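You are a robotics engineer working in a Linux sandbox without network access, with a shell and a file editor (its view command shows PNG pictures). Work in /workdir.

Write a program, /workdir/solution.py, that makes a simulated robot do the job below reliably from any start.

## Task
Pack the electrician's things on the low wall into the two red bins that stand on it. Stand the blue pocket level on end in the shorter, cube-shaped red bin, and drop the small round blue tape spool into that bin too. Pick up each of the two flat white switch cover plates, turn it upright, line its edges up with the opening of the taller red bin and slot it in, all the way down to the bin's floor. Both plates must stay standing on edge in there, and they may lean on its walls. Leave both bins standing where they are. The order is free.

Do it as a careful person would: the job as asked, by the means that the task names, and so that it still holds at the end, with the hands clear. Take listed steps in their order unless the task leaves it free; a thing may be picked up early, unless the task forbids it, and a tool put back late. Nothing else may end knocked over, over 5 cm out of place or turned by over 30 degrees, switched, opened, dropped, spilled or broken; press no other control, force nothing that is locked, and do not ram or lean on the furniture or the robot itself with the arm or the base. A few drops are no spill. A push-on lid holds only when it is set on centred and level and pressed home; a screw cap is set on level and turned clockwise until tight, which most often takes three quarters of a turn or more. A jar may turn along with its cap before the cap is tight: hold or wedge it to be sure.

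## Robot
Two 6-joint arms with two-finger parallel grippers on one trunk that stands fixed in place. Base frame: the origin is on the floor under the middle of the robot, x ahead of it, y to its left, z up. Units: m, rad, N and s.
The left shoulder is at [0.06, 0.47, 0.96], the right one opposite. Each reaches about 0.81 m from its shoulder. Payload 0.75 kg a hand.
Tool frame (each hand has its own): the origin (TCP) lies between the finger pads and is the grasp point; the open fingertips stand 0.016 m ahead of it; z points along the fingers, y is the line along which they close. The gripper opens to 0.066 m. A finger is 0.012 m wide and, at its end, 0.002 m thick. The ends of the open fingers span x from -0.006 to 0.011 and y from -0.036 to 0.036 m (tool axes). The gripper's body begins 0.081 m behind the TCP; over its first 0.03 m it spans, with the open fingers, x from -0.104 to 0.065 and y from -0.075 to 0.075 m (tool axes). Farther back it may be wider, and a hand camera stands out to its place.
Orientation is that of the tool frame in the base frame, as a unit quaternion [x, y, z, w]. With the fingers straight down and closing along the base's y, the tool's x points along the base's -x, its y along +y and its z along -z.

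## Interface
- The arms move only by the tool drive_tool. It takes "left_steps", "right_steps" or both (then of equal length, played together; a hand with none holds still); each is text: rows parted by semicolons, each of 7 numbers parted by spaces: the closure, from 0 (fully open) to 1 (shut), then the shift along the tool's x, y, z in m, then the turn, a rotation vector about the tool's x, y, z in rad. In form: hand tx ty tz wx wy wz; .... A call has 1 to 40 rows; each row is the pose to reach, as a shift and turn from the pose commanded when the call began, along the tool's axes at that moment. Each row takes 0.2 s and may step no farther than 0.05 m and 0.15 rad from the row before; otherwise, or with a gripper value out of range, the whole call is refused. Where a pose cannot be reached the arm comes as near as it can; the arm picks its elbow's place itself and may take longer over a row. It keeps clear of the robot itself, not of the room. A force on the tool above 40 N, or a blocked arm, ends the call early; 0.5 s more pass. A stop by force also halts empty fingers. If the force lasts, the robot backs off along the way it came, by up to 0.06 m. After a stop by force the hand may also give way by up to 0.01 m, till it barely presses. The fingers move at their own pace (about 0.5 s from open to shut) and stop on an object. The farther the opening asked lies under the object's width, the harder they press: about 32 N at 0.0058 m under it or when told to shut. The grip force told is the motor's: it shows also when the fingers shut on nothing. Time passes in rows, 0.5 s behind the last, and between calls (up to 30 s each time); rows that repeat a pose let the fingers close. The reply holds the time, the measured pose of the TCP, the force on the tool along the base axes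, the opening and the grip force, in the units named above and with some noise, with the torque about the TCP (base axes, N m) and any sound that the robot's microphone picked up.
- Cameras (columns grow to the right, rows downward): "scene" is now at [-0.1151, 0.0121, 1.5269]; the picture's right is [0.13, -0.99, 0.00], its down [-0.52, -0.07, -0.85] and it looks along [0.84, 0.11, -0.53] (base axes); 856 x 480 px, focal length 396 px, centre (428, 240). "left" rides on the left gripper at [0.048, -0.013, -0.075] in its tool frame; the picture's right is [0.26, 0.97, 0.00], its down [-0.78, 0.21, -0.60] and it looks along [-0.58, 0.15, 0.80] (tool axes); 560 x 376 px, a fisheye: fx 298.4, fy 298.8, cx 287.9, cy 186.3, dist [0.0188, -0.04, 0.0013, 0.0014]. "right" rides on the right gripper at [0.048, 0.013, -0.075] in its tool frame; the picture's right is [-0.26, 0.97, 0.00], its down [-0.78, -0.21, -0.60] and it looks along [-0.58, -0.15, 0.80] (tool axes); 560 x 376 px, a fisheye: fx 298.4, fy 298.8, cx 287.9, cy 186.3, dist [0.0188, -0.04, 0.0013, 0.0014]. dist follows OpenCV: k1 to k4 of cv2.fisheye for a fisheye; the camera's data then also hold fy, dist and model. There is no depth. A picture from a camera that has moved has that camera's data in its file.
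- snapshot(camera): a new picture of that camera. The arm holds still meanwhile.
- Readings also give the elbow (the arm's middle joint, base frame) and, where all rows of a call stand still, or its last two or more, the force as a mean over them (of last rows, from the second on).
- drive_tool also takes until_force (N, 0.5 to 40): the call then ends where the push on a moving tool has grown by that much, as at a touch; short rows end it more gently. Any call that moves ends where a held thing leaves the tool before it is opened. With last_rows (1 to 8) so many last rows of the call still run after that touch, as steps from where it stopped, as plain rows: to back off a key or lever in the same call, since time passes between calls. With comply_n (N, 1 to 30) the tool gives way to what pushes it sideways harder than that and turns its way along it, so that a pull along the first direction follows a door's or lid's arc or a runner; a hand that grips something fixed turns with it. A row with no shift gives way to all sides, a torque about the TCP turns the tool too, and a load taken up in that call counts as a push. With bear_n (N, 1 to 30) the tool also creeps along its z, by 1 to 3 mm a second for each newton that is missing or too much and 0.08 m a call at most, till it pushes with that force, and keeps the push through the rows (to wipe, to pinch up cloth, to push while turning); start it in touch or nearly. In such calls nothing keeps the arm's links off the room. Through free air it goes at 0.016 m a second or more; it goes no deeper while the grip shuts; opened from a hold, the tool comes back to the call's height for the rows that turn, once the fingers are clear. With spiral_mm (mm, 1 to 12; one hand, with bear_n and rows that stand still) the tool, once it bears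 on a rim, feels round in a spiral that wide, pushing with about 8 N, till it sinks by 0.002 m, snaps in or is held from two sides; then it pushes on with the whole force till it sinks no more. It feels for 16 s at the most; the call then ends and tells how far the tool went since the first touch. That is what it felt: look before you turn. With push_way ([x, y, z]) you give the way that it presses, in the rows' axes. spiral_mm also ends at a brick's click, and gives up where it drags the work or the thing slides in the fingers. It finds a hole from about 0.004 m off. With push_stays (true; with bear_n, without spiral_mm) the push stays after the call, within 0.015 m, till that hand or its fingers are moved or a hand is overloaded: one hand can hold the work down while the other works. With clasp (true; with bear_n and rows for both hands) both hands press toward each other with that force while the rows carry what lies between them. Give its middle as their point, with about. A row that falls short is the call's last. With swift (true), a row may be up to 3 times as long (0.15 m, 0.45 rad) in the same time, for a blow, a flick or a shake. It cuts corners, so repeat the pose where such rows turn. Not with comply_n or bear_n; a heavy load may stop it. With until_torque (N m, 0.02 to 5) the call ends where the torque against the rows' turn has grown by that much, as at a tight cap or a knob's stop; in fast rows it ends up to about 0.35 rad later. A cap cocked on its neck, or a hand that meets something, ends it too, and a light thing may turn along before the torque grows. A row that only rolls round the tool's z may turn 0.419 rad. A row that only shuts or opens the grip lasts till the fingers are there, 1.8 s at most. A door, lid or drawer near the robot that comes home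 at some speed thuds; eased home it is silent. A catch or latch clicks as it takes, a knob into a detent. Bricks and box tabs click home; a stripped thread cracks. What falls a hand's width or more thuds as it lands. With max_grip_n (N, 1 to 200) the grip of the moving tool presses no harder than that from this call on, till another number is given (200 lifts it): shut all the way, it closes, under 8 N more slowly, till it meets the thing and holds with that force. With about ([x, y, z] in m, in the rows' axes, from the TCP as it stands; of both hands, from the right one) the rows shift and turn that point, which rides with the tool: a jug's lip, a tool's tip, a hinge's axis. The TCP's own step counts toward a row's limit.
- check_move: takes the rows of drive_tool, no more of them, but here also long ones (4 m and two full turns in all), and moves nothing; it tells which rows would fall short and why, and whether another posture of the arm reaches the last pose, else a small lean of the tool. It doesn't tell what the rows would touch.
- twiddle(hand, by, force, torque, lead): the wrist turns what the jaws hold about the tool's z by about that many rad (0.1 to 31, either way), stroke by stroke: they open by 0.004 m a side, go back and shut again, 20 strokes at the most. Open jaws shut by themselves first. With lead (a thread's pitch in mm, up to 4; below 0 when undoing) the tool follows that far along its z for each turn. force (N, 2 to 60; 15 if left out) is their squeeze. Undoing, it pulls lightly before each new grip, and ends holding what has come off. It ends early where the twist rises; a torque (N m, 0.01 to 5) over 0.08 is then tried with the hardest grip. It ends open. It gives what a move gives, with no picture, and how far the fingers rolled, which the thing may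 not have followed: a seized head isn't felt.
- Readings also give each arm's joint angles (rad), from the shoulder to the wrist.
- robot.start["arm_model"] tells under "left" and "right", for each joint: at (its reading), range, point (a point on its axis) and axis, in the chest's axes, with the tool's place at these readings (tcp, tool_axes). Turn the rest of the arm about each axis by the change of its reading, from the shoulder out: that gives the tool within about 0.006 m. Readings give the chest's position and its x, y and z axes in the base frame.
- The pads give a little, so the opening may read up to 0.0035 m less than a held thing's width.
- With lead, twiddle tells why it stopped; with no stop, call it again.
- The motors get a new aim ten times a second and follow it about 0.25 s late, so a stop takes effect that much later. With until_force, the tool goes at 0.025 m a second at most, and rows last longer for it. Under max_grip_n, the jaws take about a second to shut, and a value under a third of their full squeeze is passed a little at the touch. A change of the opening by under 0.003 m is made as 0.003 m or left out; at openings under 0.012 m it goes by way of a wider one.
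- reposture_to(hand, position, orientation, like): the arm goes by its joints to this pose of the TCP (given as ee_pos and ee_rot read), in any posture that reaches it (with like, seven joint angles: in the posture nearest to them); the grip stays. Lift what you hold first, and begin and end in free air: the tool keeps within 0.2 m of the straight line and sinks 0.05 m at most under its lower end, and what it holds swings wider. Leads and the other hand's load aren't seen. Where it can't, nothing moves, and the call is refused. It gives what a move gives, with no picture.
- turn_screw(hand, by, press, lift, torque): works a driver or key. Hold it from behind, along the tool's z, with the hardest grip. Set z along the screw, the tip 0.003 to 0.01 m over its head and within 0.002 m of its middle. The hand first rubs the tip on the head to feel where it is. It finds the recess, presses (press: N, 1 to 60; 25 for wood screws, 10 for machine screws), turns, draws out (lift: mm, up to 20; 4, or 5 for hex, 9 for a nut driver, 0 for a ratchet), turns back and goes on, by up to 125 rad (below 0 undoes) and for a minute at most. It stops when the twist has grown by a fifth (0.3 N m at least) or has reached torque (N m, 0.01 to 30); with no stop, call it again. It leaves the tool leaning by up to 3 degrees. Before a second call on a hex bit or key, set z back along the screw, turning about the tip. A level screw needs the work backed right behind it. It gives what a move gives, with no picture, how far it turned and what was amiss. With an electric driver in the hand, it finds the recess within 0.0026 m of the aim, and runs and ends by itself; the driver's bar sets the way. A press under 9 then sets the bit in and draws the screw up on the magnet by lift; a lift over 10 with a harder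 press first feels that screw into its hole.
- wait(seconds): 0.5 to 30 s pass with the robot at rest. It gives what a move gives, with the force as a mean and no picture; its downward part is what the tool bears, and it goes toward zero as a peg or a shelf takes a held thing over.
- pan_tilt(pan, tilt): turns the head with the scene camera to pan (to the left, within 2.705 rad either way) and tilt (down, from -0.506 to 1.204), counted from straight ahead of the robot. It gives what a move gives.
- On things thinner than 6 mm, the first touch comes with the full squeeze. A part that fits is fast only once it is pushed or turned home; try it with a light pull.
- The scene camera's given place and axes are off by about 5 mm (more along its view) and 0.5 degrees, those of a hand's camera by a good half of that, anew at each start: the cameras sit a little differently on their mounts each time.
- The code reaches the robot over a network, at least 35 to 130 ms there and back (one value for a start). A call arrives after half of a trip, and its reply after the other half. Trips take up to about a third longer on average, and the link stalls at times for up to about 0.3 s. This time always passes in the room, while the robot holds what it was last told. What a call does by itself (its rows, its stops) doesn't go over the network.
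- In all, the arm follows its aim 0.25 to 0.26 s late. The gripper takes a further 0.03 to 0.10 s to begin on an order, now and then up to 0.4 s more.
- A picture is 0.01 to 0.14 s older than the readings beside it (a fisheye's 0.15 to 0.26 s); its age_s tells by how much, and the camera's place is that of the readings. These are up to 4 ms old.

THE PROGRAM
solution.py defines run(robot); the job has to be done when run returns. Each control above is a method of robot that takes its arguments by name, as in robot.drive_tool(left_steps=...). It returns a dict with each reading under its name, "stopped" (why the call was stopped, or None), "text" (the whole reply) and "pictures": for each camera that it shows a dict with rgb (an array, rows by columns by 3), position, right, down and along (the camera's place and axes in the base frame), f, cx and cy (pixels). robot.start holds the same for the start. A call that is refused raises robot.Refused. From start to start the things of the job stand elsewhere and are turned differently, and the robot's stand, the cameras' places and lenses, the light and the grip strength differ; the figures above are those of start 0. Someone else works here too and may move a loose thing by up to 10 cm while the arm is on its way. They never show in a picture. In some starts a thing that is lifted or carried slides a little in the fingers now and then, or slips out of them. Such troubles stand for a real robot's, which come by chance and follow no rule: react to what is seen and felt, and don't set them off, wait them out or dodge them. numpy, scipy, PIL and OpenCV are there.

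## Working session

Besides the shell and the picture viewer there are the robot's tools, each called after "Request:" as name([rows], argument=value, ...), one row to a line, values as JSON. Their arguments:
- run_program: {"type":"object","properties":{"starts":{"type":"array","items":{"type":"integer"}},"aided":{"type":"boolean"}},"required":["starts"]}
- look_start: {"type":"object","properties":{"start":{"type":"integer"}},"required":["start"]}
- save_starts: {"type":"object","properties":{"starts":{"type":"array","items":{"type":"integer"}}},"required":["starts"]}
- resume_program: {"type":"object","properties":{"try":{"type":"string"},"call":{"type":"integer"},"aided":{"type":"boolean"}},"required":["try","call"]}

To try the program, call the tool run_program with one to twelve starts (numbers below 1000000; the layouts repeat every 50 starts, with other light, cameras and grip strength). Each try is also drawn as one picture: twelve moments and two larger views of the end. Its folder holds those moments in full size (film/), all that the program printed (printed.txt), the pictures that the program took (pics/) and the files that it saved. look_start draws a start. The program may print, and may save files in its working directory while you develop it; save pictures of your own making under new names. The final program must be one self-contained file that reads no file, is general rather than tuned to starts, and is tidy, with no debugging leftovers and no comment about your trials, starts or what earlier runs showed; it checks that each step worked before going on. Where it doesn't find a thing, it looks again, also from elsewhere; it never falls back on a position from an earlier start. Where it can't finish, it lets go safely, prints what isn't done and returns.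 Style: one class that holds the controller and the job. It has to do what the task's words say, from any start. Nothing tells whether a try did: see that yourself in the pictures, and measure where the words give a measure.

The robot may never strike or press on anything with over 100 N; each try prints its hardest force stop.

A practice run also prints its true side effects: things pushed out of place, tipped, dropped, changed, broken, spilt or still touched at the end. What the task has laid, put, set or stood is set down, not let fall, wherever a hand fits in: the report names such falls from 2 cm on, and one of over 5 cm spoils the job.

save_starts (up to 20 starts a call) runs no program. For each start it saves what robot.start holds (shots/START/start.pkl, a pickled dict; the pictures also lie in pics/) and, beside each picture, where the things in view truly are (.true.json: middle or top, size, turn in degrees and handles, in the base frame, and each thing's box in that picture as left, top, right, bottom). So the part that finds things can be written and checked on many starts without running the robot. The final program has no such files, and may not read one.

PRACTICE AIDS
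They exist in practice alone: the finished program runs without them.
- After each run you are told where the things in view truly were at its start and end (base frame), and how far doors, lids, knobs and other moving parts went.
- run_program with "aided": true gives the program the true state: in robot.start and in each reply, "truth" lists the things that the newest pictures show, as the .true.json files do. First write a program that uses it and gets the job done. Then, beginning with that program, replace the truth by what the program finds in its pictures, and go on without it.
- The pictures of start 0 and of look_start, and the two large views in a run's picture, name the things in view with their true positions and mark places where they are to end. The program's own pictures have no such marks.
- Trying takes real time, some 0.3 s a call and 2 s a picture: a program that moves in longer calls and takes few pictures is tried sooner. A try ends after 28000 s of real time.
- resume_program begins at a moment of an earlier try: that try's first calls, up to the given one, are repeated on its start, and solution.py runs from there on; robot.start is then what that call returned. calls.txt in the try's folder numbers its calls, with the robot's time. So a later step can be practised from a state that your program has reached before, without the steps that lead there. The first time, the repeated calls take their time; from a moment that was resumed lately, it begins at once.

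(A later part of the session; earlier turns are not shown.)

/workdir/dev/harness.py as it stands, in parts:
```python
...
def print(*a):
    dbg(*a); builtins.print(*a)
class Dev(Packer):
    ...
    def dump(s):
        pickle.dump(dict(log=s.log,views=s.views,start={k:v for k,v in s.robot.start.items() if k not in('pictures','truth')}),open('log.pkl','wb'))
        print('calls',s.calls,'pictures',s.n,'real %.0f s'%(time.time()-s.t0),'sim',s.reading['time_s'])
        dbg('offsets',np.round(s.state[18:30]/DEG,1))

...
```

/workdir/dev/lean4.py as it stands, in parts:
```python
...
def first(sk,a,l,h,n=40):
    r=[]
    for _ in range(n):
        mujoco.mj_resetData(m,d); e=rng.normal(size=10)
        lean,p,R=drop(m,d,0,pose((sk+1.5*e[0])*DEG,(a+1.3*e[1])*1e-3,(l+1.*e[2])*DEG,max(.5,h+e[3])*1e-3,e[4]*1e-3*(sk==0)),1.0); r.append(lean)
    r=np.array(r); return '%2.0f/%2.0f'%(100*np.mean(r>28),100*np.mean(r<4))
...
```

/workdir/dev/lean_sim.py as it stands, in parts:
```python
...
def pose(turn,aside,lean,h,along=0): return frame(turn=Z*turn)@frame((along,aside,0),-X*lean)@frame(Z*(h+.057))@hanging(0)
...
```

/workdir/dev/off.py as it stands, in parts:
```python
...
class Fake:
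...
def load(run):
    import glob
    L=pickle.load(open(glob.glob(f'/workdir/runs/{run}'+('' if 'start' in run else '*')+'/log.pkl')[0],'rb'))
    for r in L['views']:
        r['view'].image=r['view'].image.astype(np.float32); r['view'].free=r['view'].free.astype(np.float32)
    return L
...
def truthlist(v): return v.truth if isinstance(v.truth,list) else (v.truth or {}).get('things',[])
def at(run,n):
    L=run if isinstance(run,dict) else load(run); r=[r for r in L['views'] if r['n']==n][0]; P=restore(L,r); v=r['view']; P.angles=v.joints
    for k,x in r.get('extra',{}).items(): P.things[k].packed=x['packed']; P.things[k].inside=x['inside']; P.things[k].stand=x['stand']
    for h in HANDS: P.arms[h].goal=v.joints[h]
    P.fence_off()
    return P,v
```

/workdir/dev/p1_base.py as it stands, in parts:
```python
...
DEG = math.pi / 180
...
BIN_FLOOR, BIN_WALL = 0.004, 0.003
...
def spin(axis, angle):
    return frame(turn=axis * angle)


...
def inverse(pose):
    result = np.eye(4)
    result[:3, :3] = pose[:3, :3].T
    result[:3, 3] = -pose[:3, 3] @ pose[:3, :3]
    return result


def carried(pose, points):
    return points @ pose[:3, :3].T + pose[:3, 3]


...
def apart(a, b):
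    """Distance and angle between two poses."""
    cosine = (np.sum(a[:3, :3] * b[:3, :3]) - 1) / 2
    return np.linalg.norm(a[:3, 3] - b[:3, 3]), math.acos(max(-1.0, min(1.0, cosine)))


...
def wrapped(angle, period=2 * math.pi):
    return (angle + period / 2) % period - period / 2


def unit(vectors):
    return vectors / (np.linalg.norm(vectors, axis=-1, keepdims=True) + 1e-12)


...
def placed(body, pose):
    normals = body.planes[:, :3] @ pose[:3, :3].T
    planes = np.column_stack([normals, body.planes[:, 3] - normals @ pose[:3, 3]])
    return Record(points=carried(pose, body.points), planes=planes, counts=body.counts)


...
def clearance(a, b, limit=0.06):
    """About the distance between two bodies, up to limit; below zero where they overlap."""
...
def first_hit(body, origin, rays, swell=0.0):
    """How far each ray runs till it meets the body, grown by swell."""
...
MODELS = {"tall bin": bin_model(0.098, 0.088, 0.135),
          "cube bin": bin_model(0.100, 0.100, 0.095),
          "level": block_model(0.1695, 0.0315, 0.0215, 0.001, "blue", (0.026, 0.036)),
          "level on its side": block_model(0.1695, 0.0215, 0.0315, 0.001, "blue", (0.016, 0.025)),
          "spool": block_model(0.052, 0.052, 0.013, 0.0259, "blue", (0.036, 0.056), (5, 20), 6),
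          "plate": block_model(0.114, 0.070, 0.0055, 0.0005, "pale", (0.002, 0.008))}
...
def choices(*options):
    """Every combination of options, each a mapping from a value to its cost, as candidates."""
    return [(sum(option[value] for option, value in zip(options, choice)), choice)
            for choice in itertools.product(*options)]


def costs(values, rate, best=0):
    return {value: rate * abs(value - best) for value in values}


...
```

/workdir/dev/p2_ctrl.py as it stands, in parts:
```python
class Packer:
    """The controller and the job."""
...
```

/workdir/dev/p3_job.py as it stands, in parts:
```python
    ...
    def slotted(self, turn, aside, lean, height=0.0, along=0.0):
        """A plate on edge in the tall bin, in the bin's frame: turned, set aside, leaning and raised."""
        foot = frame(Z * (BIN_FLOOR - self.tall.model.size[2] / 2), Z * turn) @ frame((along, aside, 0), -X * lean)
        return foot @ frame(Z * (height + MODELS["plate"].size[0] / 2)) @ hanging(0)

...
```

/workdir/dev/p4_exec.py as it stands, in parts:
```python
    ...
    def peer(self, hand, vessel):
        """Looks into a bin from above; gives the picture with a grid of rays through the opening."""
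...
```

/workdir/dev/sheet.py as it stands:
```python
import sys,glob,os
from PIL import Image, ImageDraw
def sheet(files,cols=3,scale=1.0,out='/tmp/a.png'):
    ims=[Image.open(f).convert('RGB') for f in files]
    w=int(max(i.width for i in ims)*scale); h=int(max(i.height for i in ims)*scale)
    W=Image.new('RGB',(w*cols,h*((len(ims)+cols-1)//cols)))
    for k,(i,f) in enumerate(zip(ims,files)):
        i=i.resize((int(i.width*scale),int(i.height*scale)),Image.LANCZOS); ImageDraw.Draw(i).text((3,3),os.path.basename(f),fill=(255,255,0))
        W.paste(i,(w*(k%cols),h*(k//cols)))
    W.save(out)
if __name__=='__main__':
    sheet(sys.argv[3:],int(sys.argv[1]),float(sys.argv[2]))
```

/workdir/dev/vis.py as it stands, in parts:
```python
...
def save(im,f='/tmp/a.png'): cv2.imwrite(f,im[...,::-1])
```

View /tmp/a.png

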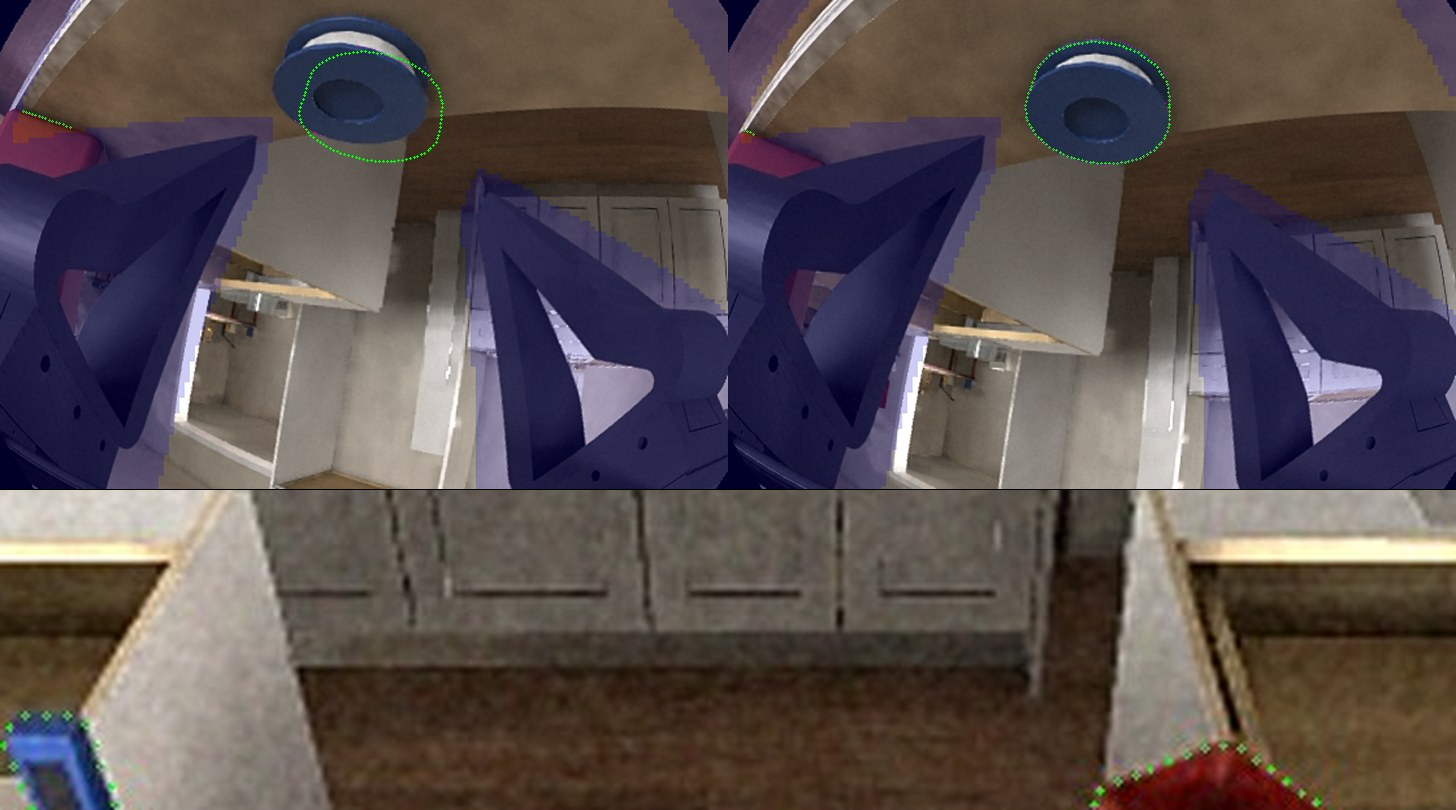

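```bash
cd /workdir/runs/022_start24; cat ../../dev/off.py; cat ../../dev/devtools.py | head -60; python3 - <<'E'
from PIL import Image
import glob
im=Image.open('v03_scene.jpg'); print(im.size)
W=Image.new('RGB',(1400,500))
W.paste(im.resize((800,448)),(0,0))
W.paste(im.crop((490,270,610,370)).resize((600,500),Image.LANCZOS),(800,0))
W.save('/tmp/a.png')
E
```

```text
import pickle,sys,json,copy
exec(open('/workdir/dev/p1_base.py').read()+open('/workdir/dev/p2_ctrl.py').read()+open('/workdir/dev/p3_job.py').read()+open('/workdir/dev/p4_exec.py').read()+open('/workdir/dev/devtools.py').read())
np.set_printoptions(precision=2,suppress=True,linewidth=200)
class Fake:
    Refused=Exception
    def __init__(s,st): s.start=st
def load(run):
    import glob
    L=pickle.load(open(glob.glob(f'/workdir/runs/{run}'+('' if 'start' in run else '*')+'/log.pkl')[0],'rb'))
    for r in L['views']:
        r['view'].image=r['view'].image.astype(np.float32); r['view'].free=r['view'].free.astype(np.float32)
    return L
def restore(L,r):
    P=Packer(Fake(L['start'])); P.reading=r['reading']; P.state=r['state'].copy(); P.covariance=r['cov'].copy()
    for k,(p,h) in r['things'].items(): P.things[k].pose=p; P.things[k].holder=h
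    return P
def truthlist(v): return v.truth if isinstance(v.truth,list) else (v.truth or {}).get('things',[])
def at(run,n):
    L=run if isinstance(run,dict) else load(run); r=[r for r in L['views'] if r['n']==n][0]; P=restore(L,r); v=r['view']; P.angles=v.joints
    for k,x in r.get('extra',{}).items(): P.things[k].packed=x['packed']; P.things[k].inside=x['inside']; P.things[k].stand=x['stand']
    for h in HANDS: P.arms[h].goal=v.joints[h]
    P.fence_off()
    return P,v

# ======== development harness ========
import pickle, time, traceback
def overlay(P,view,report,S=1.5):
    im=np.clip(view.image*(1.25 if view.camera=='scene' else 1),0,255).astype(np.uint8)
    im[view.free<.99]=im[view.free<.99]*np.array([.8,.8,.8])+np.array([0,0,40])
    if view.camera=='scene': S=S*1.5
    im=cv2.resize(im,None,fx=S,fy=S,interpolation=cv2.INTER_CUBIC)
    for n,r in report.items():
        for u in r.pixels: cv2.circle(im,tuple(int(v) for v in np.round(((u+.5)*S-.5))),1,(0,255,0),-1)
        for u in r.found: cv2.circle(im,tuple(int(v) for v in np.round(((u+.5)*S-.5))),0,(255,0,255),-1)
    if view.camera=='scene': im=im[int(im.shape[0]*.15):int(im.shape[0]*.65),int(im.shape[1]*.15):int(im.shape[1]*.85)]
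    return np.ascontiguousarray(im[...,::-1])
TRUE_NAME={'tall bin':'tall parts bin','cube bin':'parts bin','level':'pocket level','spool':'thread tape spool','first plate':'switch cover plate','second plate':'switch cover plate'}
def compare(P,truth):
    out=[]
    for n,t in P.things.items():
        if n=='wall' or t.pose is None: continue
        T=P.place(t); c=[k for k in truth if k['name']==TRUE_NAME[n] and 'centre' in k]
        if not c: continue
        k=min(c,key=lambda k:np.linalg.norm(k['centre']-T[:3,3])); d=(T[:3,3]-k['centre'])*1e3
        if np.linalg.norm(d)>100 and 'plate' in n and len(c)<2: continue
        yaw=0 if n=='spool' else math.degrees(wrapped(heading_of(T[:3,0])-k['yaw']*DEG,math.pi/2 if n=='cube bin' else math.pi))
        out.append((n,d,yaw,k,t))
    return out
(1168, 468)
```

View /tmp/a.png

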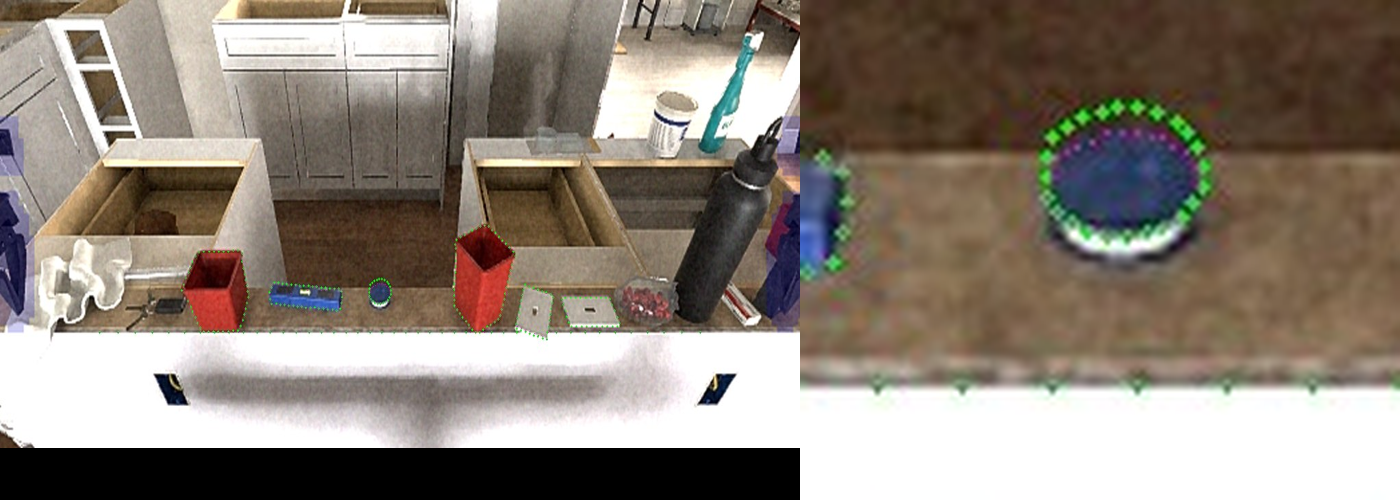

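```bash
cd /workdir/dev; cat t21.py; cat t29.py; python3 sheet.py 3 0.66 ../runs/022_start11/v59_right.jpg ../runs/022_start24/v49_right.jpg ../runs/022_start14/v41_right.jpg ../runs/022_start11/v81_right.jpg ../runs/022_start24/v75_right.jpg ../runs/022_start26/v53_right.jpg
```

```text
exec(open('off.py').read())
out=[]
for a in sys.argv[2:]:
    run,n=a.split(':'); n=int(n); L=load(run)
    r=[r for r in L['views'] if r['n']==n][0]; P=restore(L,r); v=r['view']; P.angles=v.joints
    b=P.tall if sys.argv[1]=='t' else P.cube
    cam=P.poses_in(v,P.fit(v,[b]).state)[0]; h=b.model.size/2
    g=np.dstack(np.meshgrid(np.linspace(-1.15,1.15,240)*h[0],np.linspace(-1.15,1.15,240)*h[1],[h[2]])).reshape(-1,3)
    rgb=sampled(v.image,project(v.lens,cam,carried(b.pose,g)).reshape(240,240,2))
    print(a,'eye',carried(inverse(b.pose),cam[:3,3])*1e3)
    f=lambda a:np.repeat(np.clip(a*255,0,255)[...,None],3,2)
    out.append(np.vstack([255*np.clip(rgb/160,0,1)**.6,f(.5+2*tinge("blue",rgb)),f(likeness("blue",rgb))]))
cv2.imwrite('/tmp/a.png',np.hstack(out)[...,::-1])
exec(open('off.py').read())
import glob,re
np.set_printoptions(precision=0,suppress=True,linewidth=200)
for run in sorted(sum([glob.glob(f'../runs/{a}*') for a in sys.argv[1:]],[])):
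    ns=[int(n) for n in re.findall(r'TRUTH v(\d+) \[\(\'switch',open(run+'/debug.txt').read())]; run=run.split('/')[-1]; L=load(run)
    for n in ns:
        P,v=at(L,n); ps=[p for p in P.plates if p.packed]
        if not ps: continue
        prev=[r for r in L['views'] if r['n']==n-1][0]; p=[p for p in ps if prev['things'][p.name][1]]
        if not p: continue
        p=p[0]
        if abs(wrapped(p.stand[0],math.pi/2))>.1: continue
        P.take=lambda c:v; P.set_gap=lambda *a:0; P.travel=lambda *a:0; P.viewpoint=lambda *a:0
        s=P.peer('right',P.tall); t0=time.time(); P.find_slotted(s,p); T=p.inside; tl=truthlist(v)
        tr=[carried(inverse(P.tall.pose),np.array(k['centre'])-np.array(b['centre'])+P.tall.pose[:3,3]) for k in tl if 'plate' in k['name'] and k['centre'][2]>.9 for b in tl if b['name']=='tall parts bin' and 'centre' in b]
        print(run[4:],n,'%.1fs'%(time.time()-t0),'est',T[:3,3]*1e3,'lean %.0f'%(slant_of(T)/DEG),'true',*[t*1e3 for t in tr])
```

View /tmp/a.png

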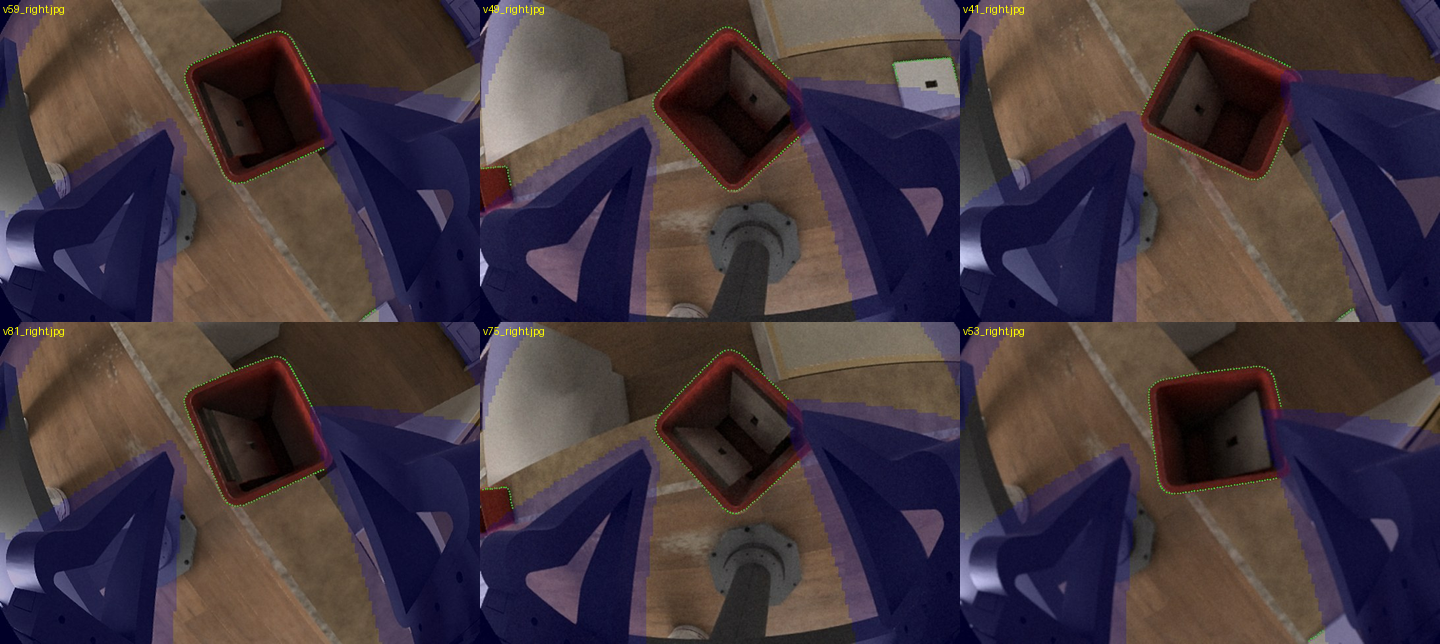

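```bash
cd /workdir/dev; cat ed.py; cat > t30.py <<'E'
# cache of slotted views for estimator tests
exec(open('off.py').read())
import glob,re
out=[]
for run in sorted(sum([glob.glob(f'../runs/{a}*') for a in sys.argv[1:]],[])):
    ns=[int(n) for n in re.findall(r'TRUTH v(\d+) \[\(\'switch',open(run+'/debug.txt').read())]; run=run.split('/')[-1]; L=load(run)
    for n in ns:
        P,v=at(L,n); ps=[p for p in P.plates if p.packed]
        if not ps: continue
        prev=[r for r in L['views'] if r['n']==n-1][0]; p=[p for p in ps if prev['things'][p.name][1]]
        if not p: continue
        p=p[0]
        if abs(wrapped(p.stand[0],math.pi/2))>.1: continue
        P.take=lambda c:v; P.set_gap=lambda *a:0; P.travel=lambda *a:0; P.viewpoint=lambda *a:0
        s=P.peer('right',P.tall); tl=truthlist(v)
        tr=[carried(inverse(P.tall.pose),np.array(k['centre'])-np.array(b['centre'])+P.tall.pose[:3,3]) for k in tl if 'plate' in k['name'] and k['centre'][2]>.9 for b in tl if b['name']=='tall parts bin' and 'centre' in b]
        s.view=None
        out.append(dict(name=f'{run}:{n}',inside=s,tall=P.tall.pose,stand=p.stand,true=tr,second=len(ps)==2,start=L['start'],first=[q.inside for q in ps if q is not p]))
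pickle.dump(out,open('/tmp/slotted.pkl','wb')); print(len(out))
E
python3 t30.py 020 021 022; grep -n "Setback" -B14 -A8 ../runs/022_start12/debug.txt | cut -c1-220; grep -n "v4[4-9]" -A1 ../runs/022_start12/debug.txt | cut -c1-200; tail -22 ../runs/022_start12/debug.txt | cut -c1-200
```

```text
def sub(f,old,new,count=1):
    s=open(f).read(); assert old in s,(f,old); open(f,'w').write(s.replace(old,new,count))
def cut(f,a,b,new):
    s=open(f).read(); i=s.index(a); j=s.index(b,i) if b else len(s); open(f,'w').write(s[:i]+new+s[j:])
36
103- v62 c253 right sur 0 wall 0.00/5;
104- v63 c255 scene sur 1 wall 0.98/31; tall 0.87/56 (-4,-1,1,-1°); cube 0.80/41 (-5,1,1,-1°); leve 0.89/22 (-3,1,-1,-85°); firs 0.78/13 (-5,-2,-0,-0°);
105- v64 c258 scene sur 0 wall 0.95/32; tall 0.85/56 (-5,-1,1,-1°); cube 0.80/41 (-5,1,1,-1°); leve 0.86/23 (-3,1,-1,-84°); firs 0.79/14 (-5,-2,-0,-0°);
106- v65 c261 scene sur 0 wall 0.96/33; tall 0.84/56 (-5,-1,0,-1°); cube 0.80/41 (-5,1,1,-1°); leve 0.85/23 (-3,1,-1,-84°); firs 0.82/14 (-6,-3,-0,-0°);
107-   c262 gap 0.000 -> 0.0045
108- v66 c265 scene sur 1 wall 0.99/32; tall 0.86/56 (-5,-1,0,-1°); cube 0.81/41 (-5,1,1,-1°); leve 0.86/23 (-3,2,-1,-83°); firs 0.85/16 (-7,-1,3,0°);
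109-  PLAN tall bin 1.4s ('cl 0.0026', array([ 0.75,  0.49,  0.9 , -0.23,  0.83, -2.94]), (array([ 4.712e+00, -1.000e-03,  8.700e-02]), 0.016, 8))
110-   ROUTE [(531, -437, 912), (535, -437, 1010), (539, -384, 1048), (543, -276, 1072), (546, -168, 1086), (550, -60, 1081)]
111- v67 c272 right sur 10 cube 0.91/66 (-5,2,1,-1°); leve 0.78/34 (-3,2,-1,-81°); firs 0.97/16 (-7,-4,4,-11°);
112- v68 c274 scene sur 4 wall 0.99/37; tall 0.84/44 (-5,-1,0,-1°); cube 0.79/41 (-5,2,1,-1°); leve 0.87/22 (-3,2,-1,-78°); firs 0.85/18 (-6,-2,2,1°);
113- v69 c278 right sur 1 cube 0.89/66 (-5,2,1,-1°); leve 0.71/21 (-3,2,-1,-78°); firs 0.99/16 (-6,-2,2,-3°);
114- v70 c282 right sur 9 tall 0.91/41 (-5,-2,0,-0°); cube 0.90/39 (-4,2,1,-1°); firs 1.00/15 (-7,-2,2,-13°);
115-   release right at [ 0.5693 -0.0533  1.0036] err [-0.2  1.2  2.7] 0.6° F [2.6, 1.9, 6.5] gap 0.0043
116-   c285 gap 0.013 -> 0.0133
117:Setback: a path is out of the right arm's reach
118- v71 c291 scene sur 2 wall 0.98/44; tall 0.45/56; cube 0.79/41 (-4,2,1,-1°); leve 0.88/22 (-3,2,-1,-76°);
119-   c292 gap 0.066 -> 0.0656
120-   RECONSIDER v72 tall bin 0.56/0.35/140 True moved 6 mm 2°
121- v72 c296 right sur 1 tall 0.87/134 (-3,-2,0,0°); cube 0.88/60 (-4,2,1,-1°); leve 0.32/26 (1,-1,-0,26°);
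122-   TRUTH v72 [('switch c', (0.589, -0.088, 0.932), -59.0), ('switch c', (0.565, -0.047, 0.93), -59.0), ('tall par', (0.576, -0.064, 0.939), -59.0)]
123-   SLOTTED first plate planned [270.  -1.   5.] est [22.  1. -9.] lean 15 true [-27.   1.  -7.] [20.  1. -9.]
124-calls 298 pictures 72 real 295 s sim 370.6
125-offsets [ 1.  -0.3  0.2 -2.2  1.6 -1.2  0.6 -1.   1.5 -1.  -0.6  1.8]
72: v44 c178 scene sur 0 wall 0.99/32; tall 0.80/56 (-7,-2,1,-0°); cube 0.79/41 (-6,1,1,-1°); leve 0.87/23 (-3,1,-0,81°); firs 0.80/11 (-7,-3,-0,0°); seco 0.98/21 (-7,-2,-1,0°);
73-  PLAN tall bin 1.1s ('cl 0.0017', array([ 0.48,  0.46,  0.89, -2.81, -1.01, -0.12]), (array([ 4.712, -0.005, -0.209]), 0.038, 16))
--
75: v45 c185 right sur 14 tall 0.93/13 (-6,-1,1,-0°); cube 0.76/58 (-6,1,1,-1°); leve 0.74/30 (-4,1,-1,84°); seco 0.98/29 (-5,-2,1,2°);
76: v46 c187 scene sur 1 wall 0.98/41; tall 0.83/51 (-6,-1,1,-0°); cube 0.82/41 (-6,1,1,-1°); leve 0.89/22 (-4,1,-1,87°); firs 0.85/31 (-7,-3,-0,0°); seco 0.87/28 (-5,-2,-0,3°);
77: v47 c191 right sur 5 tall 0.97/44 (-6,-1,1,-0°); cube 0.74/60 (-6,1,1,-1°); leve 0.76/31 (-4,1,-1,-89°); seco 0.99/32 (-5,-2,0,2°);
78: v48 c195 right sur 5 tall 0.88/64 (-5,-1,1,-0°); cube 0.69/51 (-6,1,1,-1°); seco 0.95/29 (-4,-1,1,3°);
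79-   release right at [ 0.5862 -0.0983  1.0256] err [-0.7 -0.9  2. ] 0.2° F [2.6, 0.8, 6.1] gap 0.0043
--
82:   RECONSIDER v49 tall bin 0.59/0.36/136 True moved 3 mm 1°
83: v49 c205 right sur 6 tall 0.83/137 (-5,-2,1,-1°); cube 0.89/63 (-6,1,1,-1°); leve 0.72/27 (-4,1,-1,-86°);
84:   TRUTH v49 [('switch c', (0.585, -0.091, 0.932), -57.0), ('tall par', (0.571, -0.069, 0.939), -56.0)]
85-   SLOTTED second plate planned [270.  -5. -12.] est [-26.   0.  -9.] lean 17 true [-26.   0.  -7.]
 v63 c255 scene sur 1 wall 0.98/31; tall 0.87/56 (-4,-1,1,-1°); cube 0.80/41 (-5,1,1,-1°); leve 0.89/22 (-3,1,-1,-85°); firs 0.78/13 (-5,-2,-0,-0°);
 v64 c258 scene sur 0 wall 0.95/32; tall 0.85/56 (-5,-1,1,-1°); cube 0.80/41 (-5,1,1,-1°); leve 0.86/23 (-3,1,-1,-84°); firs 0.79/14 (-5,-2,-0,-0°);
 v65 c261 scene sur 0 wall 0.96/33; tall 0.84/56 (-5,-1,0,-1°); cube 0.80/41 (-5,1,1,-1°); leve 0.85/23 (-3,1,-1,-84°); firs 0.82/14 (-6,-3,-0,-0°);
   c262 gap 0.000 -> 0.0045
 v66 c265 scene sur 1 wall 0.99/32; tall 0.86/56 (-5,-1,0,-1°); cube 0.81/41 (-5,1,1,-1°); leve 0.86/23 (-3,2,-1,-83°); firs 0.85/16 (-7,-1,3,0°);
  PLAN tall bin 1.4s ('cl 0.0026', array([ 0.75,  0.49,  0.9 , -0.23,  0.83, -2.94]), (array([ 4.712e+00, -1.000e-03,  8.700e-02]), 0.016, 8))
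   ROUTE [(531, -437, 912), (535, -437, 1010), (539, -384, 1048), (543, -276, 1072), (546, -168, 1086), (550, -60, 1081)]
 v67 c272 right sur 10 cube 0.91/66 (-5,2,1,-1°); leve 0.78/34 (-3,2,-1,-81°); firs 0.97/16 (-7,-4,4,-11°);
 v68 c274 scene sur 4 wall 0.99/37; tall 0.84/44 (-5,-1,0,-1°); cube 0.79/41 (-5,2,1,-1°); leve 0.87/22 (-3,2,-1,-78°); firs 0.85/18 (-6,-2,2,1°);
 v69 c278 right sur 1 cube 0.89/66 (-5,2,1,-1°); leve 0.71/21 (-3,2,-1,-78°); firs 0.99/16 (-6,-2,2,-3°);
 v70 c282 right sur 9 tall 0.91/41 (-5,-2,0,-0°); cube 0.90/39 (-4,2,1,-1°); firs 1.00/15 (-7,-2,2,-13°);
   release right at [ 0.5693 -0.0533  1.0036] err [-0.2  1.2  2.7] 0.6° F [2.6, 1.9, 6.5] gap 0.0043
   c285 gap 0.013 -> 0.0133
Setback: a path is out of the right arm's reach
 v71 c291 scene sur 2 wall 0.98/44; tall 0.45/56; cube 0.79/41 (-4,2,1,-1°); leve 0.88/22 (-3,2,-1,-76°);
   c292 gap 0.066 -> 0.0656
   RECONSIDER v72 tall bin 0.56/0.35/140 True moved 6 mm 2°
 v72 c296 right sur 1 tall 0.87/134 (-3,-2,0,0°); cube 0.88/60 (-4,2,1,-1°); leve 0.32/26 (1,-1,-0,26°);
   TRUTH v72 [('switch c', (0.589, -0.088, 0.932), -59.0), ('switch c', (0.565, -0.047, 0.93), -59.0), ('tall par', (0.576, -0.064, 0.939), -59.0)]
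   SLOTTED first plate planned [270.  -1.   5.] est [22.  1. -9.] lean 15 true [-27.   1.  -7.] [20.  1. -9.]
calls 298 pictures 72 real 295 s sim 370.6
offsets [ 1.  -0.3  0.2 -2.2  1.6 -1.2  0.6 -1.   1.5 -1.  -0.6  1.8]
```

```bash
cd /workdir/dev; cat > t31.py <<'E'
exec(open('off.py').read())
np.set_printoptions(precision=0,suppress=True,linewidth=200)
D=pickle.load(open('/tmp/slotted.pkl','rb'))
def est(self,inside,stand,second,topw,alongs,skid,verbose=False):
    model=MODELS['plate']
    tall, half, (turn, aside, lean) = self.tall, model.size / 2, stand
    walls = first_hit(placed(tall.model.body, tall.pose), inside.eye, inside.rays)
    top = abs(spin(Z, turn)[:2, 1] @ tall.model.size[:2]) / 2 - BIN_WALL - 1.3 * half[2]
    stacked = 2.1 * half[2] * second
    def detail(picture):
        fine = cv2.GaussianBlur(picture, None, 0.8) - cv2.GaussianBlur(picture, None, 4)
        return unit((fine * inside.free).ravel())
    def resting(foot, side, skew, along):
        return self.slotted(turn + skew * DEG, foot, abs(side) * math.asin((side * (top - stacked) - foot) / (2 * half[0])),0,along)
    def drawn(pose):
        hit = first_hit(placed(model.body, pose), inside.eye, inside.rays)
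        spots = carried(inverse(pose), inside.eye + np.minimum(hit, 1)[:, None] * inside.rays)
        slot = np.all(np.abs(spots[:, :2]) < (0.008, 0.004), axis=1)
        edge = spots[:,0] < 0.0001-half[0]
        return [((0.62 - 7 * spots[:, 0] - 1.3 * slot) *(1-(1-w)*edge)* (hit < walls)).reshape(inside.free.shape) for w in topw]
    seen = detail(np.sqrt(inside.rgb[..., 1]))
    skews = costs((-3, 0, 3), 0.002); al=costs(alongs,2)
    outcomes = choices(costs(aside + np.linspace(-0.0125, 0.0125, 11), 3, aside), costs((-1, 0, 1), 0.04, np.sign(lean)), skews, al)
    for side in (-1, 1):
        outcomes += choices({side * (0.004 - top): skid, side * (0.009 - top): skid}, {side: 0}, skews, al)
    sc=[(max(seen @ detail(d) for d in drawn(tall.pose @ resting(*o))) - c,o) for c,o in outcomes]
    s,best=max(sc)
    alt=max(x for x,o in sc if np.linalg.norm(resting(*o)[:3,3]-resting(*best)[:3,3])>.011)
    return resting(*best),s,s-alt
for topw,alongs,skid in eval(sys.argv[1]):
    errs=[];t0=time.time()
    for d in D:
        P=Packer(Fake(d['start'])); P.tall.pose=d['tall']
        T,s,m=est(P,d['inside'],d['stand'],d['second'],topw,alongs,skid)
        e=min(abs((t-T[:3,3])@spin(Z,d['stand'][0])[:3,1]) for t in d['true'])*1e3
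        errs.append((e,m,d['second']))
        if e>4: print('   ',d['name'],'2nd' if d['second'] else '1st','est',T[:3,3]*1e3,'true',*[t*1e3 for t in d['true']],'score %.2f margin %.2f'%(s,m))
    f=[e for e in errs if not e[2]]
    print(topw,alongs,skid,'first: mean %.1f max %.1f n %d; margins'%(np.mean([e[0] for e in f]),max(e[0] for e in f),len(f)),np.sort([e[1]*100 for e in f])[:8],'%.1fs'%((time.time()-t0)/len(D)),flush=True)
E
(OMP_NUM_THREADS=1 python3 t31.py "[((1,),(0,),.03),((1,.3),(0,),.03),((.6,),(0,),.03),((1,.3),(-.005,0,.005),.03)]" > /tmp/o1 &  OMP_NUM_THREADS=1 python3 t31.py "[((.6,),(-.005,0,.005),.03),((1,),(-.005,0,.005),.03)]" > /tmp/o2; wait); cat /tmp/o1 /tmp/o2
```

```text
    021_start11:58 1st est [  0.   4. -17.] true [ 0. 19. -8.] score 0.16 margin 0.00
    021_start6:52 1st est [  0.   4. -17.] true [ 1. 20. -8.] score 0.37 margin 0.01
    022_start11:59 1st est [  0.   4. -17.] true [ 6. 23. -7.] score 0.08 margin 0.02
    022_start24:49 1st est [  0.  -4. -17.] true [  5. -21.  -8.] score 0.30 margin 0.09
    022_start24:75 2nd est [  1. -16.  -9.] true [  5. -22.  -8.] [ 6. 31. -6.] score 0.26 margin 0.07
(1,) (0,) 0.03 first: mean 4.0 max 18.1 n 18; margins [ 0.  1.  2.  8.  9. 11. 16. 17.] 0.1s
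    022_start24:75 2nd est [  1. -16.  -9.] true [  5. -22.  -8.] [ 6. 31. -6.] score 0.26 margin 0.07
(1, 0.3) (0,) 0.03 first: mean 0.6 max 1.6 n 18; margins [ 8. 13. 16. 20. 22. 23. 27. 29.] 0.2s
    022_start24:75 2nd est [  1. -16.  -9.] true [  5. -22.  -8.] [ 6. 31. -6.] score 0.21 margin 0.04
(0.6,) (0,) 0.03 first: mean 0.6 max 2.0 n 18; margins [ 3.  4. 10. 15. 21. 23. 24. 27.] 0.1s
    022_start24:75 2nd est [  4. -16.  -9.] true [  5. -22.  -8.] [ 6. 31. -6.] score 0.31 margin 0.06
(1, 0.3) (-0.005, 0, 0.005) 0.03 first: mean 0.6 max 1.6 n 18; margins [11. 13. 16. 20. 21. 22. 23. 24.] 0.5s
    022_start24:75 2nd est [  4. -16.  -9.] true [  5. -22.  -8.] [ 6. 31. -6.] score 0.28 margin 0.06
(0.6,) (-0.005, 0, 0.005) 0.03 first: mean 0.6 max 2.0 n 18; margins [ 4.  5. 10. 15. 21. 23. 23. 25.] 0.4s
    021_start11:58 1st est [  0.   4. -17.] true [ 0. 19. -8.] score 0.16 margin 0.00
    021_start6:52 1st est [  0.   4. -17.] true [ 1. 20. -8.] score 0.37 margin 0.01
    022_start11:59 1st est [  5.   4. -17.] true [ 6. 23. -7.] score 0.17 margin 0.04
    022_start24:49 1st est [  0.  -4. -17.] true [  5. -21.  -8.] score 0.30 margin 0.09
    022_start24:75 2nd est [  4. -16.  -9.] true [  5. -22.  -8.] [ 6. 31. -6.] score 0.31 margin 0.06
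(1,) (-0.005, 0, 0.005) 0.03 first: mean 4.0 max 18.3 n 18; margins [ 0.  1.  4.  9.  9. 11. 11. 16.] 0.4s
```

```bash
cd /workdir/dev; cat > t32.py <<'E'
exec(open('off.py').read())
np.set_printoptions(precision=0,suppress=True,linewidth=200)
D=pickle.load(open('/tmp/slotted.pkl','rb'))
def est(self,inside,stand,first):
    model=MODELS['plate']
    tall, half, (turn, aside, lean) = self.tall, model.size / 2, stand
    walls = first_hit(placed(tall.model.body, tall.pose), inside.eye, inside.rays)
    top = abs(spin(Z, turn)[:2, 1] @ tall.model.size[:2]) / 2 - BIN_WALL - 1.3 * half[2]
    def detail(picture):
        fine = cv2.GaussianBlur(picture, None, 0.8) - cv2.GaussianBlur(picture, None, 4)
        return unit((fine * inside.free).ravel())
    def resting(foot, side, skew, stacked):
        return self.slotted(turn + skew * DEG, foot, abs(side) * math.asin((side * (top - stacked) - foot) / (2 * half[0])))
    def drawn(poses):
        best=0
        pics=np.zeros((2,len(walls))); nearest=walls
        for pose in poses:
            pose=tall.pose@pose
            hit = first_hit(placed(model.body, pose), inside.eye, inside.rays)
            spots = carried(inverse(pose), inside.eye + np.minimum(hit, 1)[:, None] * inside.rays)
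            slot = np.all(np.abs(spots[:, :2]) < (0.008, 0.004), axis=1)
            edge = spots[:,0] < 0.0001-half[0]
            pics=np.where(hit<nearest,(0.62 - 7 * spots[:, 0] - 1.3 * slot) *(1-np.outer((0,.7),edge)),pics); nearest=np.minimum(nearest,hit)
        return max(seen@detail(p.reshape(inside.free.shape)) for p in pics)
    seen = detail(np.sqrt(inside.rgb[..., 1]))
    skews = costs((-3, 0, 3), 0.002); st={0:0,2.1*half[2]:0} if first else {0:0}
    outcomes = choices(costs(aside + np.linspace(-0.015, 0.015, 13), 3, aside), costs((-1, 0, 1), 0.04, np.sign(lean)), skews, st)
    for side in (-1, 1):
        outcomes += choices({side * (0.004 - top): .03, side * (0.009 - top): .03}, {side: 0}, skews, st)
    sc=[(drawn([*first,resting(*o)]) - c,o) for c,o in outcomes if not first or clearance(placed(model.body,first[0]),placed(model.body,resting(*o)))>-.002]
    s,best=max(sc)
    return resting(*best),s,drawn(first)
prev=None
for d in D:
    P=Packer(Fake(d['start'])); P.tall.pose=d['tall']
    run=d['name'].split(':')[0]
    if not d['second']:
        T,s,m=est(P,d['inside'],d['stand'],[]); prev=(run,T,d)
        continue
    if prev[0]!=run: continue
    T,s,m=est(P,d['inside'],d['stand'],[prev[1]])
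    P.tall.pose=prev[2]['tall']; T2,s2,m2=est(P,prev[2]['inside'],d['stand'],[prev[1]])
    print(d['name'],'first',prev[1][:3,3]*1e3,'est',T[:3,3]*1e3,'true',*[t*1e3 for t in d['true']],'score %.2f gain %.2f | absent gain %.2f'%(s,s-m,s2-m2))
E
python3 t32.py
```

```text
020_start1:63 first [ 0. 23. -8.] est [ 0. 21. -9.] true [ 0. 24. -7.] [-4. 18. -7.] score 0.36 gain 0.03 | absent gain -0.04
020_start3:74 first [  0. -22.  -8.] est [  1. -14.  -9.] true [ -0. -22.  -7.] [  4. -12.  -8.] score 0.20 gain 0.07 | absent gain -0.05
021_start10:89 first [ 0.  8. -6.] est [ -0.  -4. -17.] true [ -4.  -5. -15.] [ -3.   2. -15.] score 0.19 gain 0.22 | absent gain -0.12
021_start11:83 first [ 0. 20. -9.] est [  1.  17. -10.] true [ 1. 21. -8.] [-2. 13. -8.] score 0.27 gain 0.08 | absent gain -0.03
021_start13:69 first [  1.  19. -10.] est [  0.  13. -10.] true [ 2. 20. -8.] [-0. 14. -8.] score 0.37 gain 0.10 | absent gain -0.02
021_start2:67 first [ 0. 22. -9.] est [  0.  17. -10.] true [-1. 22. -8.] [-2. 16. -8.] score 0.51 gain 0.10 | absent gain -0.03
021_start6:80 first [ 1. 21. -9.] est [  1.  15. -11.] true [ 2. 19. -8.] [ 3. 13. -8.] score 0.41 gain 0.12 | absent gain -0.05
021_start7:77 first [-1. 22. -9.] est [ -1.  18. -10.] true [-2. 21. -8.] [-6. 14. -8.] score 0.41 gain 0.03 | absent gain -0.03
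021_start8:63 first [ 0. 20. -9.] est [  0.  13. -10.] true [-1. 20. -8.] [ 0. 13. -8.] score 0.36 gain 0.10 | absent gain -0.03
021_start9:57 first [  0.  19. -10.] est [ -1.  16. -11.] true [ 0. 19. -8.] [-5. 12. -9.] score 0.23 gain 0.03 | absent gain -0.02
022_start10:57 first [ 0.  3. -6.] est [ 0.  3. -6.] true [-0.  2. -6.] [ 0. 27. -7.] score 0.71 gain -0.06 | absent gain -0.06
022_start11:81 first [ 1. 21. -9.] est [  0.   7. -12.] true [ 6. 22. -7.] [  2.   7. -10.] score 0.33 gain 0.18 | absent gain -0.09
022_start14:71 first [27. -0. -9.] est [ 21.  -0. -11.] true [27. -0. -7.] [19.  0. -8.] score 0.41 gain 0.15 | absent gain -0.05
022_start24:75 first [  1. -21.  -9.] est [ 2. 31. -7.] true [  5. -22.  -8.] [ 6. 31. -6.] score 0.47 gain 0.05 | absent gain -0.10
022_start26:79 first [-19.   0. -12.] est [15. -1. -6.] true [-18.  -0. -10.] [14. -1. -6.] score 0.70 gain 0.38 | absent gain -0.08
022_start5:59 first [27. -0. -9.] est [-23.   0. -10.] true [26. -1. -7.] [-23.   1.  -9.] score 0.65 gain 0.15 | absent gain -0.11
022_start6:62 first [ 0.  5. -6.] est [ 0.  5. -6.] true [ 2.  5. -6.] [-0. 29. -6.] score 0.73 gain -0.05 | absent gain -0.06
```

```bash
cd /workdir/dev; python3 - <<'E'
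s=open('t32.py').read()
s=s.replace("return max(seen@detail(p.reshape(inside.free.shape)) for p in pics)","return np.array([detail(p.reshape(inside.free.shape)) for p in pics])")
s=s.replace("    skews = costs","    known=drawn(first)\n    basis=np.linalg.qr(known.T)[0] if first else known.T\n    def rest(v): return unit(v-v@basis@basis.T)\n    seen=rest(seen)\n    skews = costs")
s=s.replace("(drawn([*first,resting(*o)]) - c,o)","((rest(drawn([*first,resting(*o)]))@seen).max() - c,o)")
s=s.replace("if not first or clearance(placed(model.body,first[0]),placed(model.body,resting(*o)))>-.002","if not first or apart(first[0],resting(*o))[0]>.004")
s=s.replace("s,drawn(first)","s,0")
open('t33.py','w').write(s)
E
python3 t33.py
```

```text
020_start1:63 first [ 0. 23. -8.] est [-1. 19. -8.] true [ 0. 24. -7.] [-4. 18. -7.] score 0.29 gain 0.29 | absent gain 0.08
020_start3:74 first [  0. -22.  -8.] est [  1. -13. -10.] true [ -0. -22.  -7.] [  4. -12.  -8.] score 0.27 gain 0.27 | absent gain 0.09
021_start10:89 first [ 0.  8. -6.] est [ -0.  -4. -17.] true [ -4.  -5. -15.] [ -3.   2. -15.] score 0.24 gain 0.24 | absent gain 0.02
021_start11:83 first [ 0. 20. -9.] est [  0.  13. -10.] true [ 1. 21. -8.] [-2. 13. -8.] score 0.32 gain 0.32 | absent gain 0.09
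021_start13:69 first [  1.  19. -10.] est [  0.  13. -10.] true [ 2. 20. -8.] [-0. 14. -8.] score 0.40 gain 0.40 | absent gain 0.05
021_start2:67 first [ 0. 22. -9.] est [-1. 15. -9.] true [-1. 22. -8.] [-2. 16. -8.] score 0.41 gain 0.41 | absent gain 0.09
021_start6:80 first [ 1. 21. -9.] est [ 1. 14. -9.] true [ 2. 19. -8.] [ 3. 13. -8.] score 0.37 gain 0.37 | absent gain 0.09
021_start7:77 first [-1. 22. -9.] est [ -1.  18. -10.] true [-2. 21. -8.] [-6. 14. -8.] score 0.22 gain 0.22 | absent gain 0.03
021_start8:63 first [ 0. 20. -9.] est [  0.  13. -10.] true [-1. 20. -8.] [ 0. 13. -8.] score 0.37 gain 0.37 | absent gain 0.07
021_start9:57 first [  0.  19. -10.] est [ -1.  12. -10.] true [ 0. 19. -8.] [-5. 12. -9.] score 0.24 gain 0.24 | absent gain 0.01
022_start10:57 first [ 0.  3. -6.] est [ 0. 25. -8.] true [-0.  2. -6.] [ 0. 27. -7.] score 0.42 gain 0.42 | absent gain 0.07
022_start11:81 first [ 1. 21. -9.] est [  0.   9. -11.] true [ 6. 22. -7.] [  2.   7. -10.] score 0.33 gain 0.33 | absent gain 0.04
022_start14:71 first [27. -0. -9.] est [ 18.  -0. -10.] true [27. -0. -7.] [19.  0. -8.] score 0.38 gain 0.38 | absent gain 0.03
022_start24:75 first [  1. -21.  -9.] est [ 2. 31. -7.] true [  5. -22.  -8.] [ 6. 31. -6.] score 0.30 gain 0.30 | absent gain 0.07
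022_start26:79 first [-19.   0. -12.] est [15. -1. -6.] true [-18.  -0. -10.] [14. -1. -6.] score 0.76 gain 0.76 | absent gain 0.08
022_start5:59 first [27. -0. -9.] est [-23.   0. -10.] true [26. -1. -7.] [-23.   1.  -9.] score 0.49 gain 0.49 | absent gain 0.00
022_start6:62 first [ 0.  5. -6.] est [ 0. 28. -7.] true [ 2.  5. -6.] [-0. 29. -6.] score 0.39 gain 0.39 | absent gain 0.09
```

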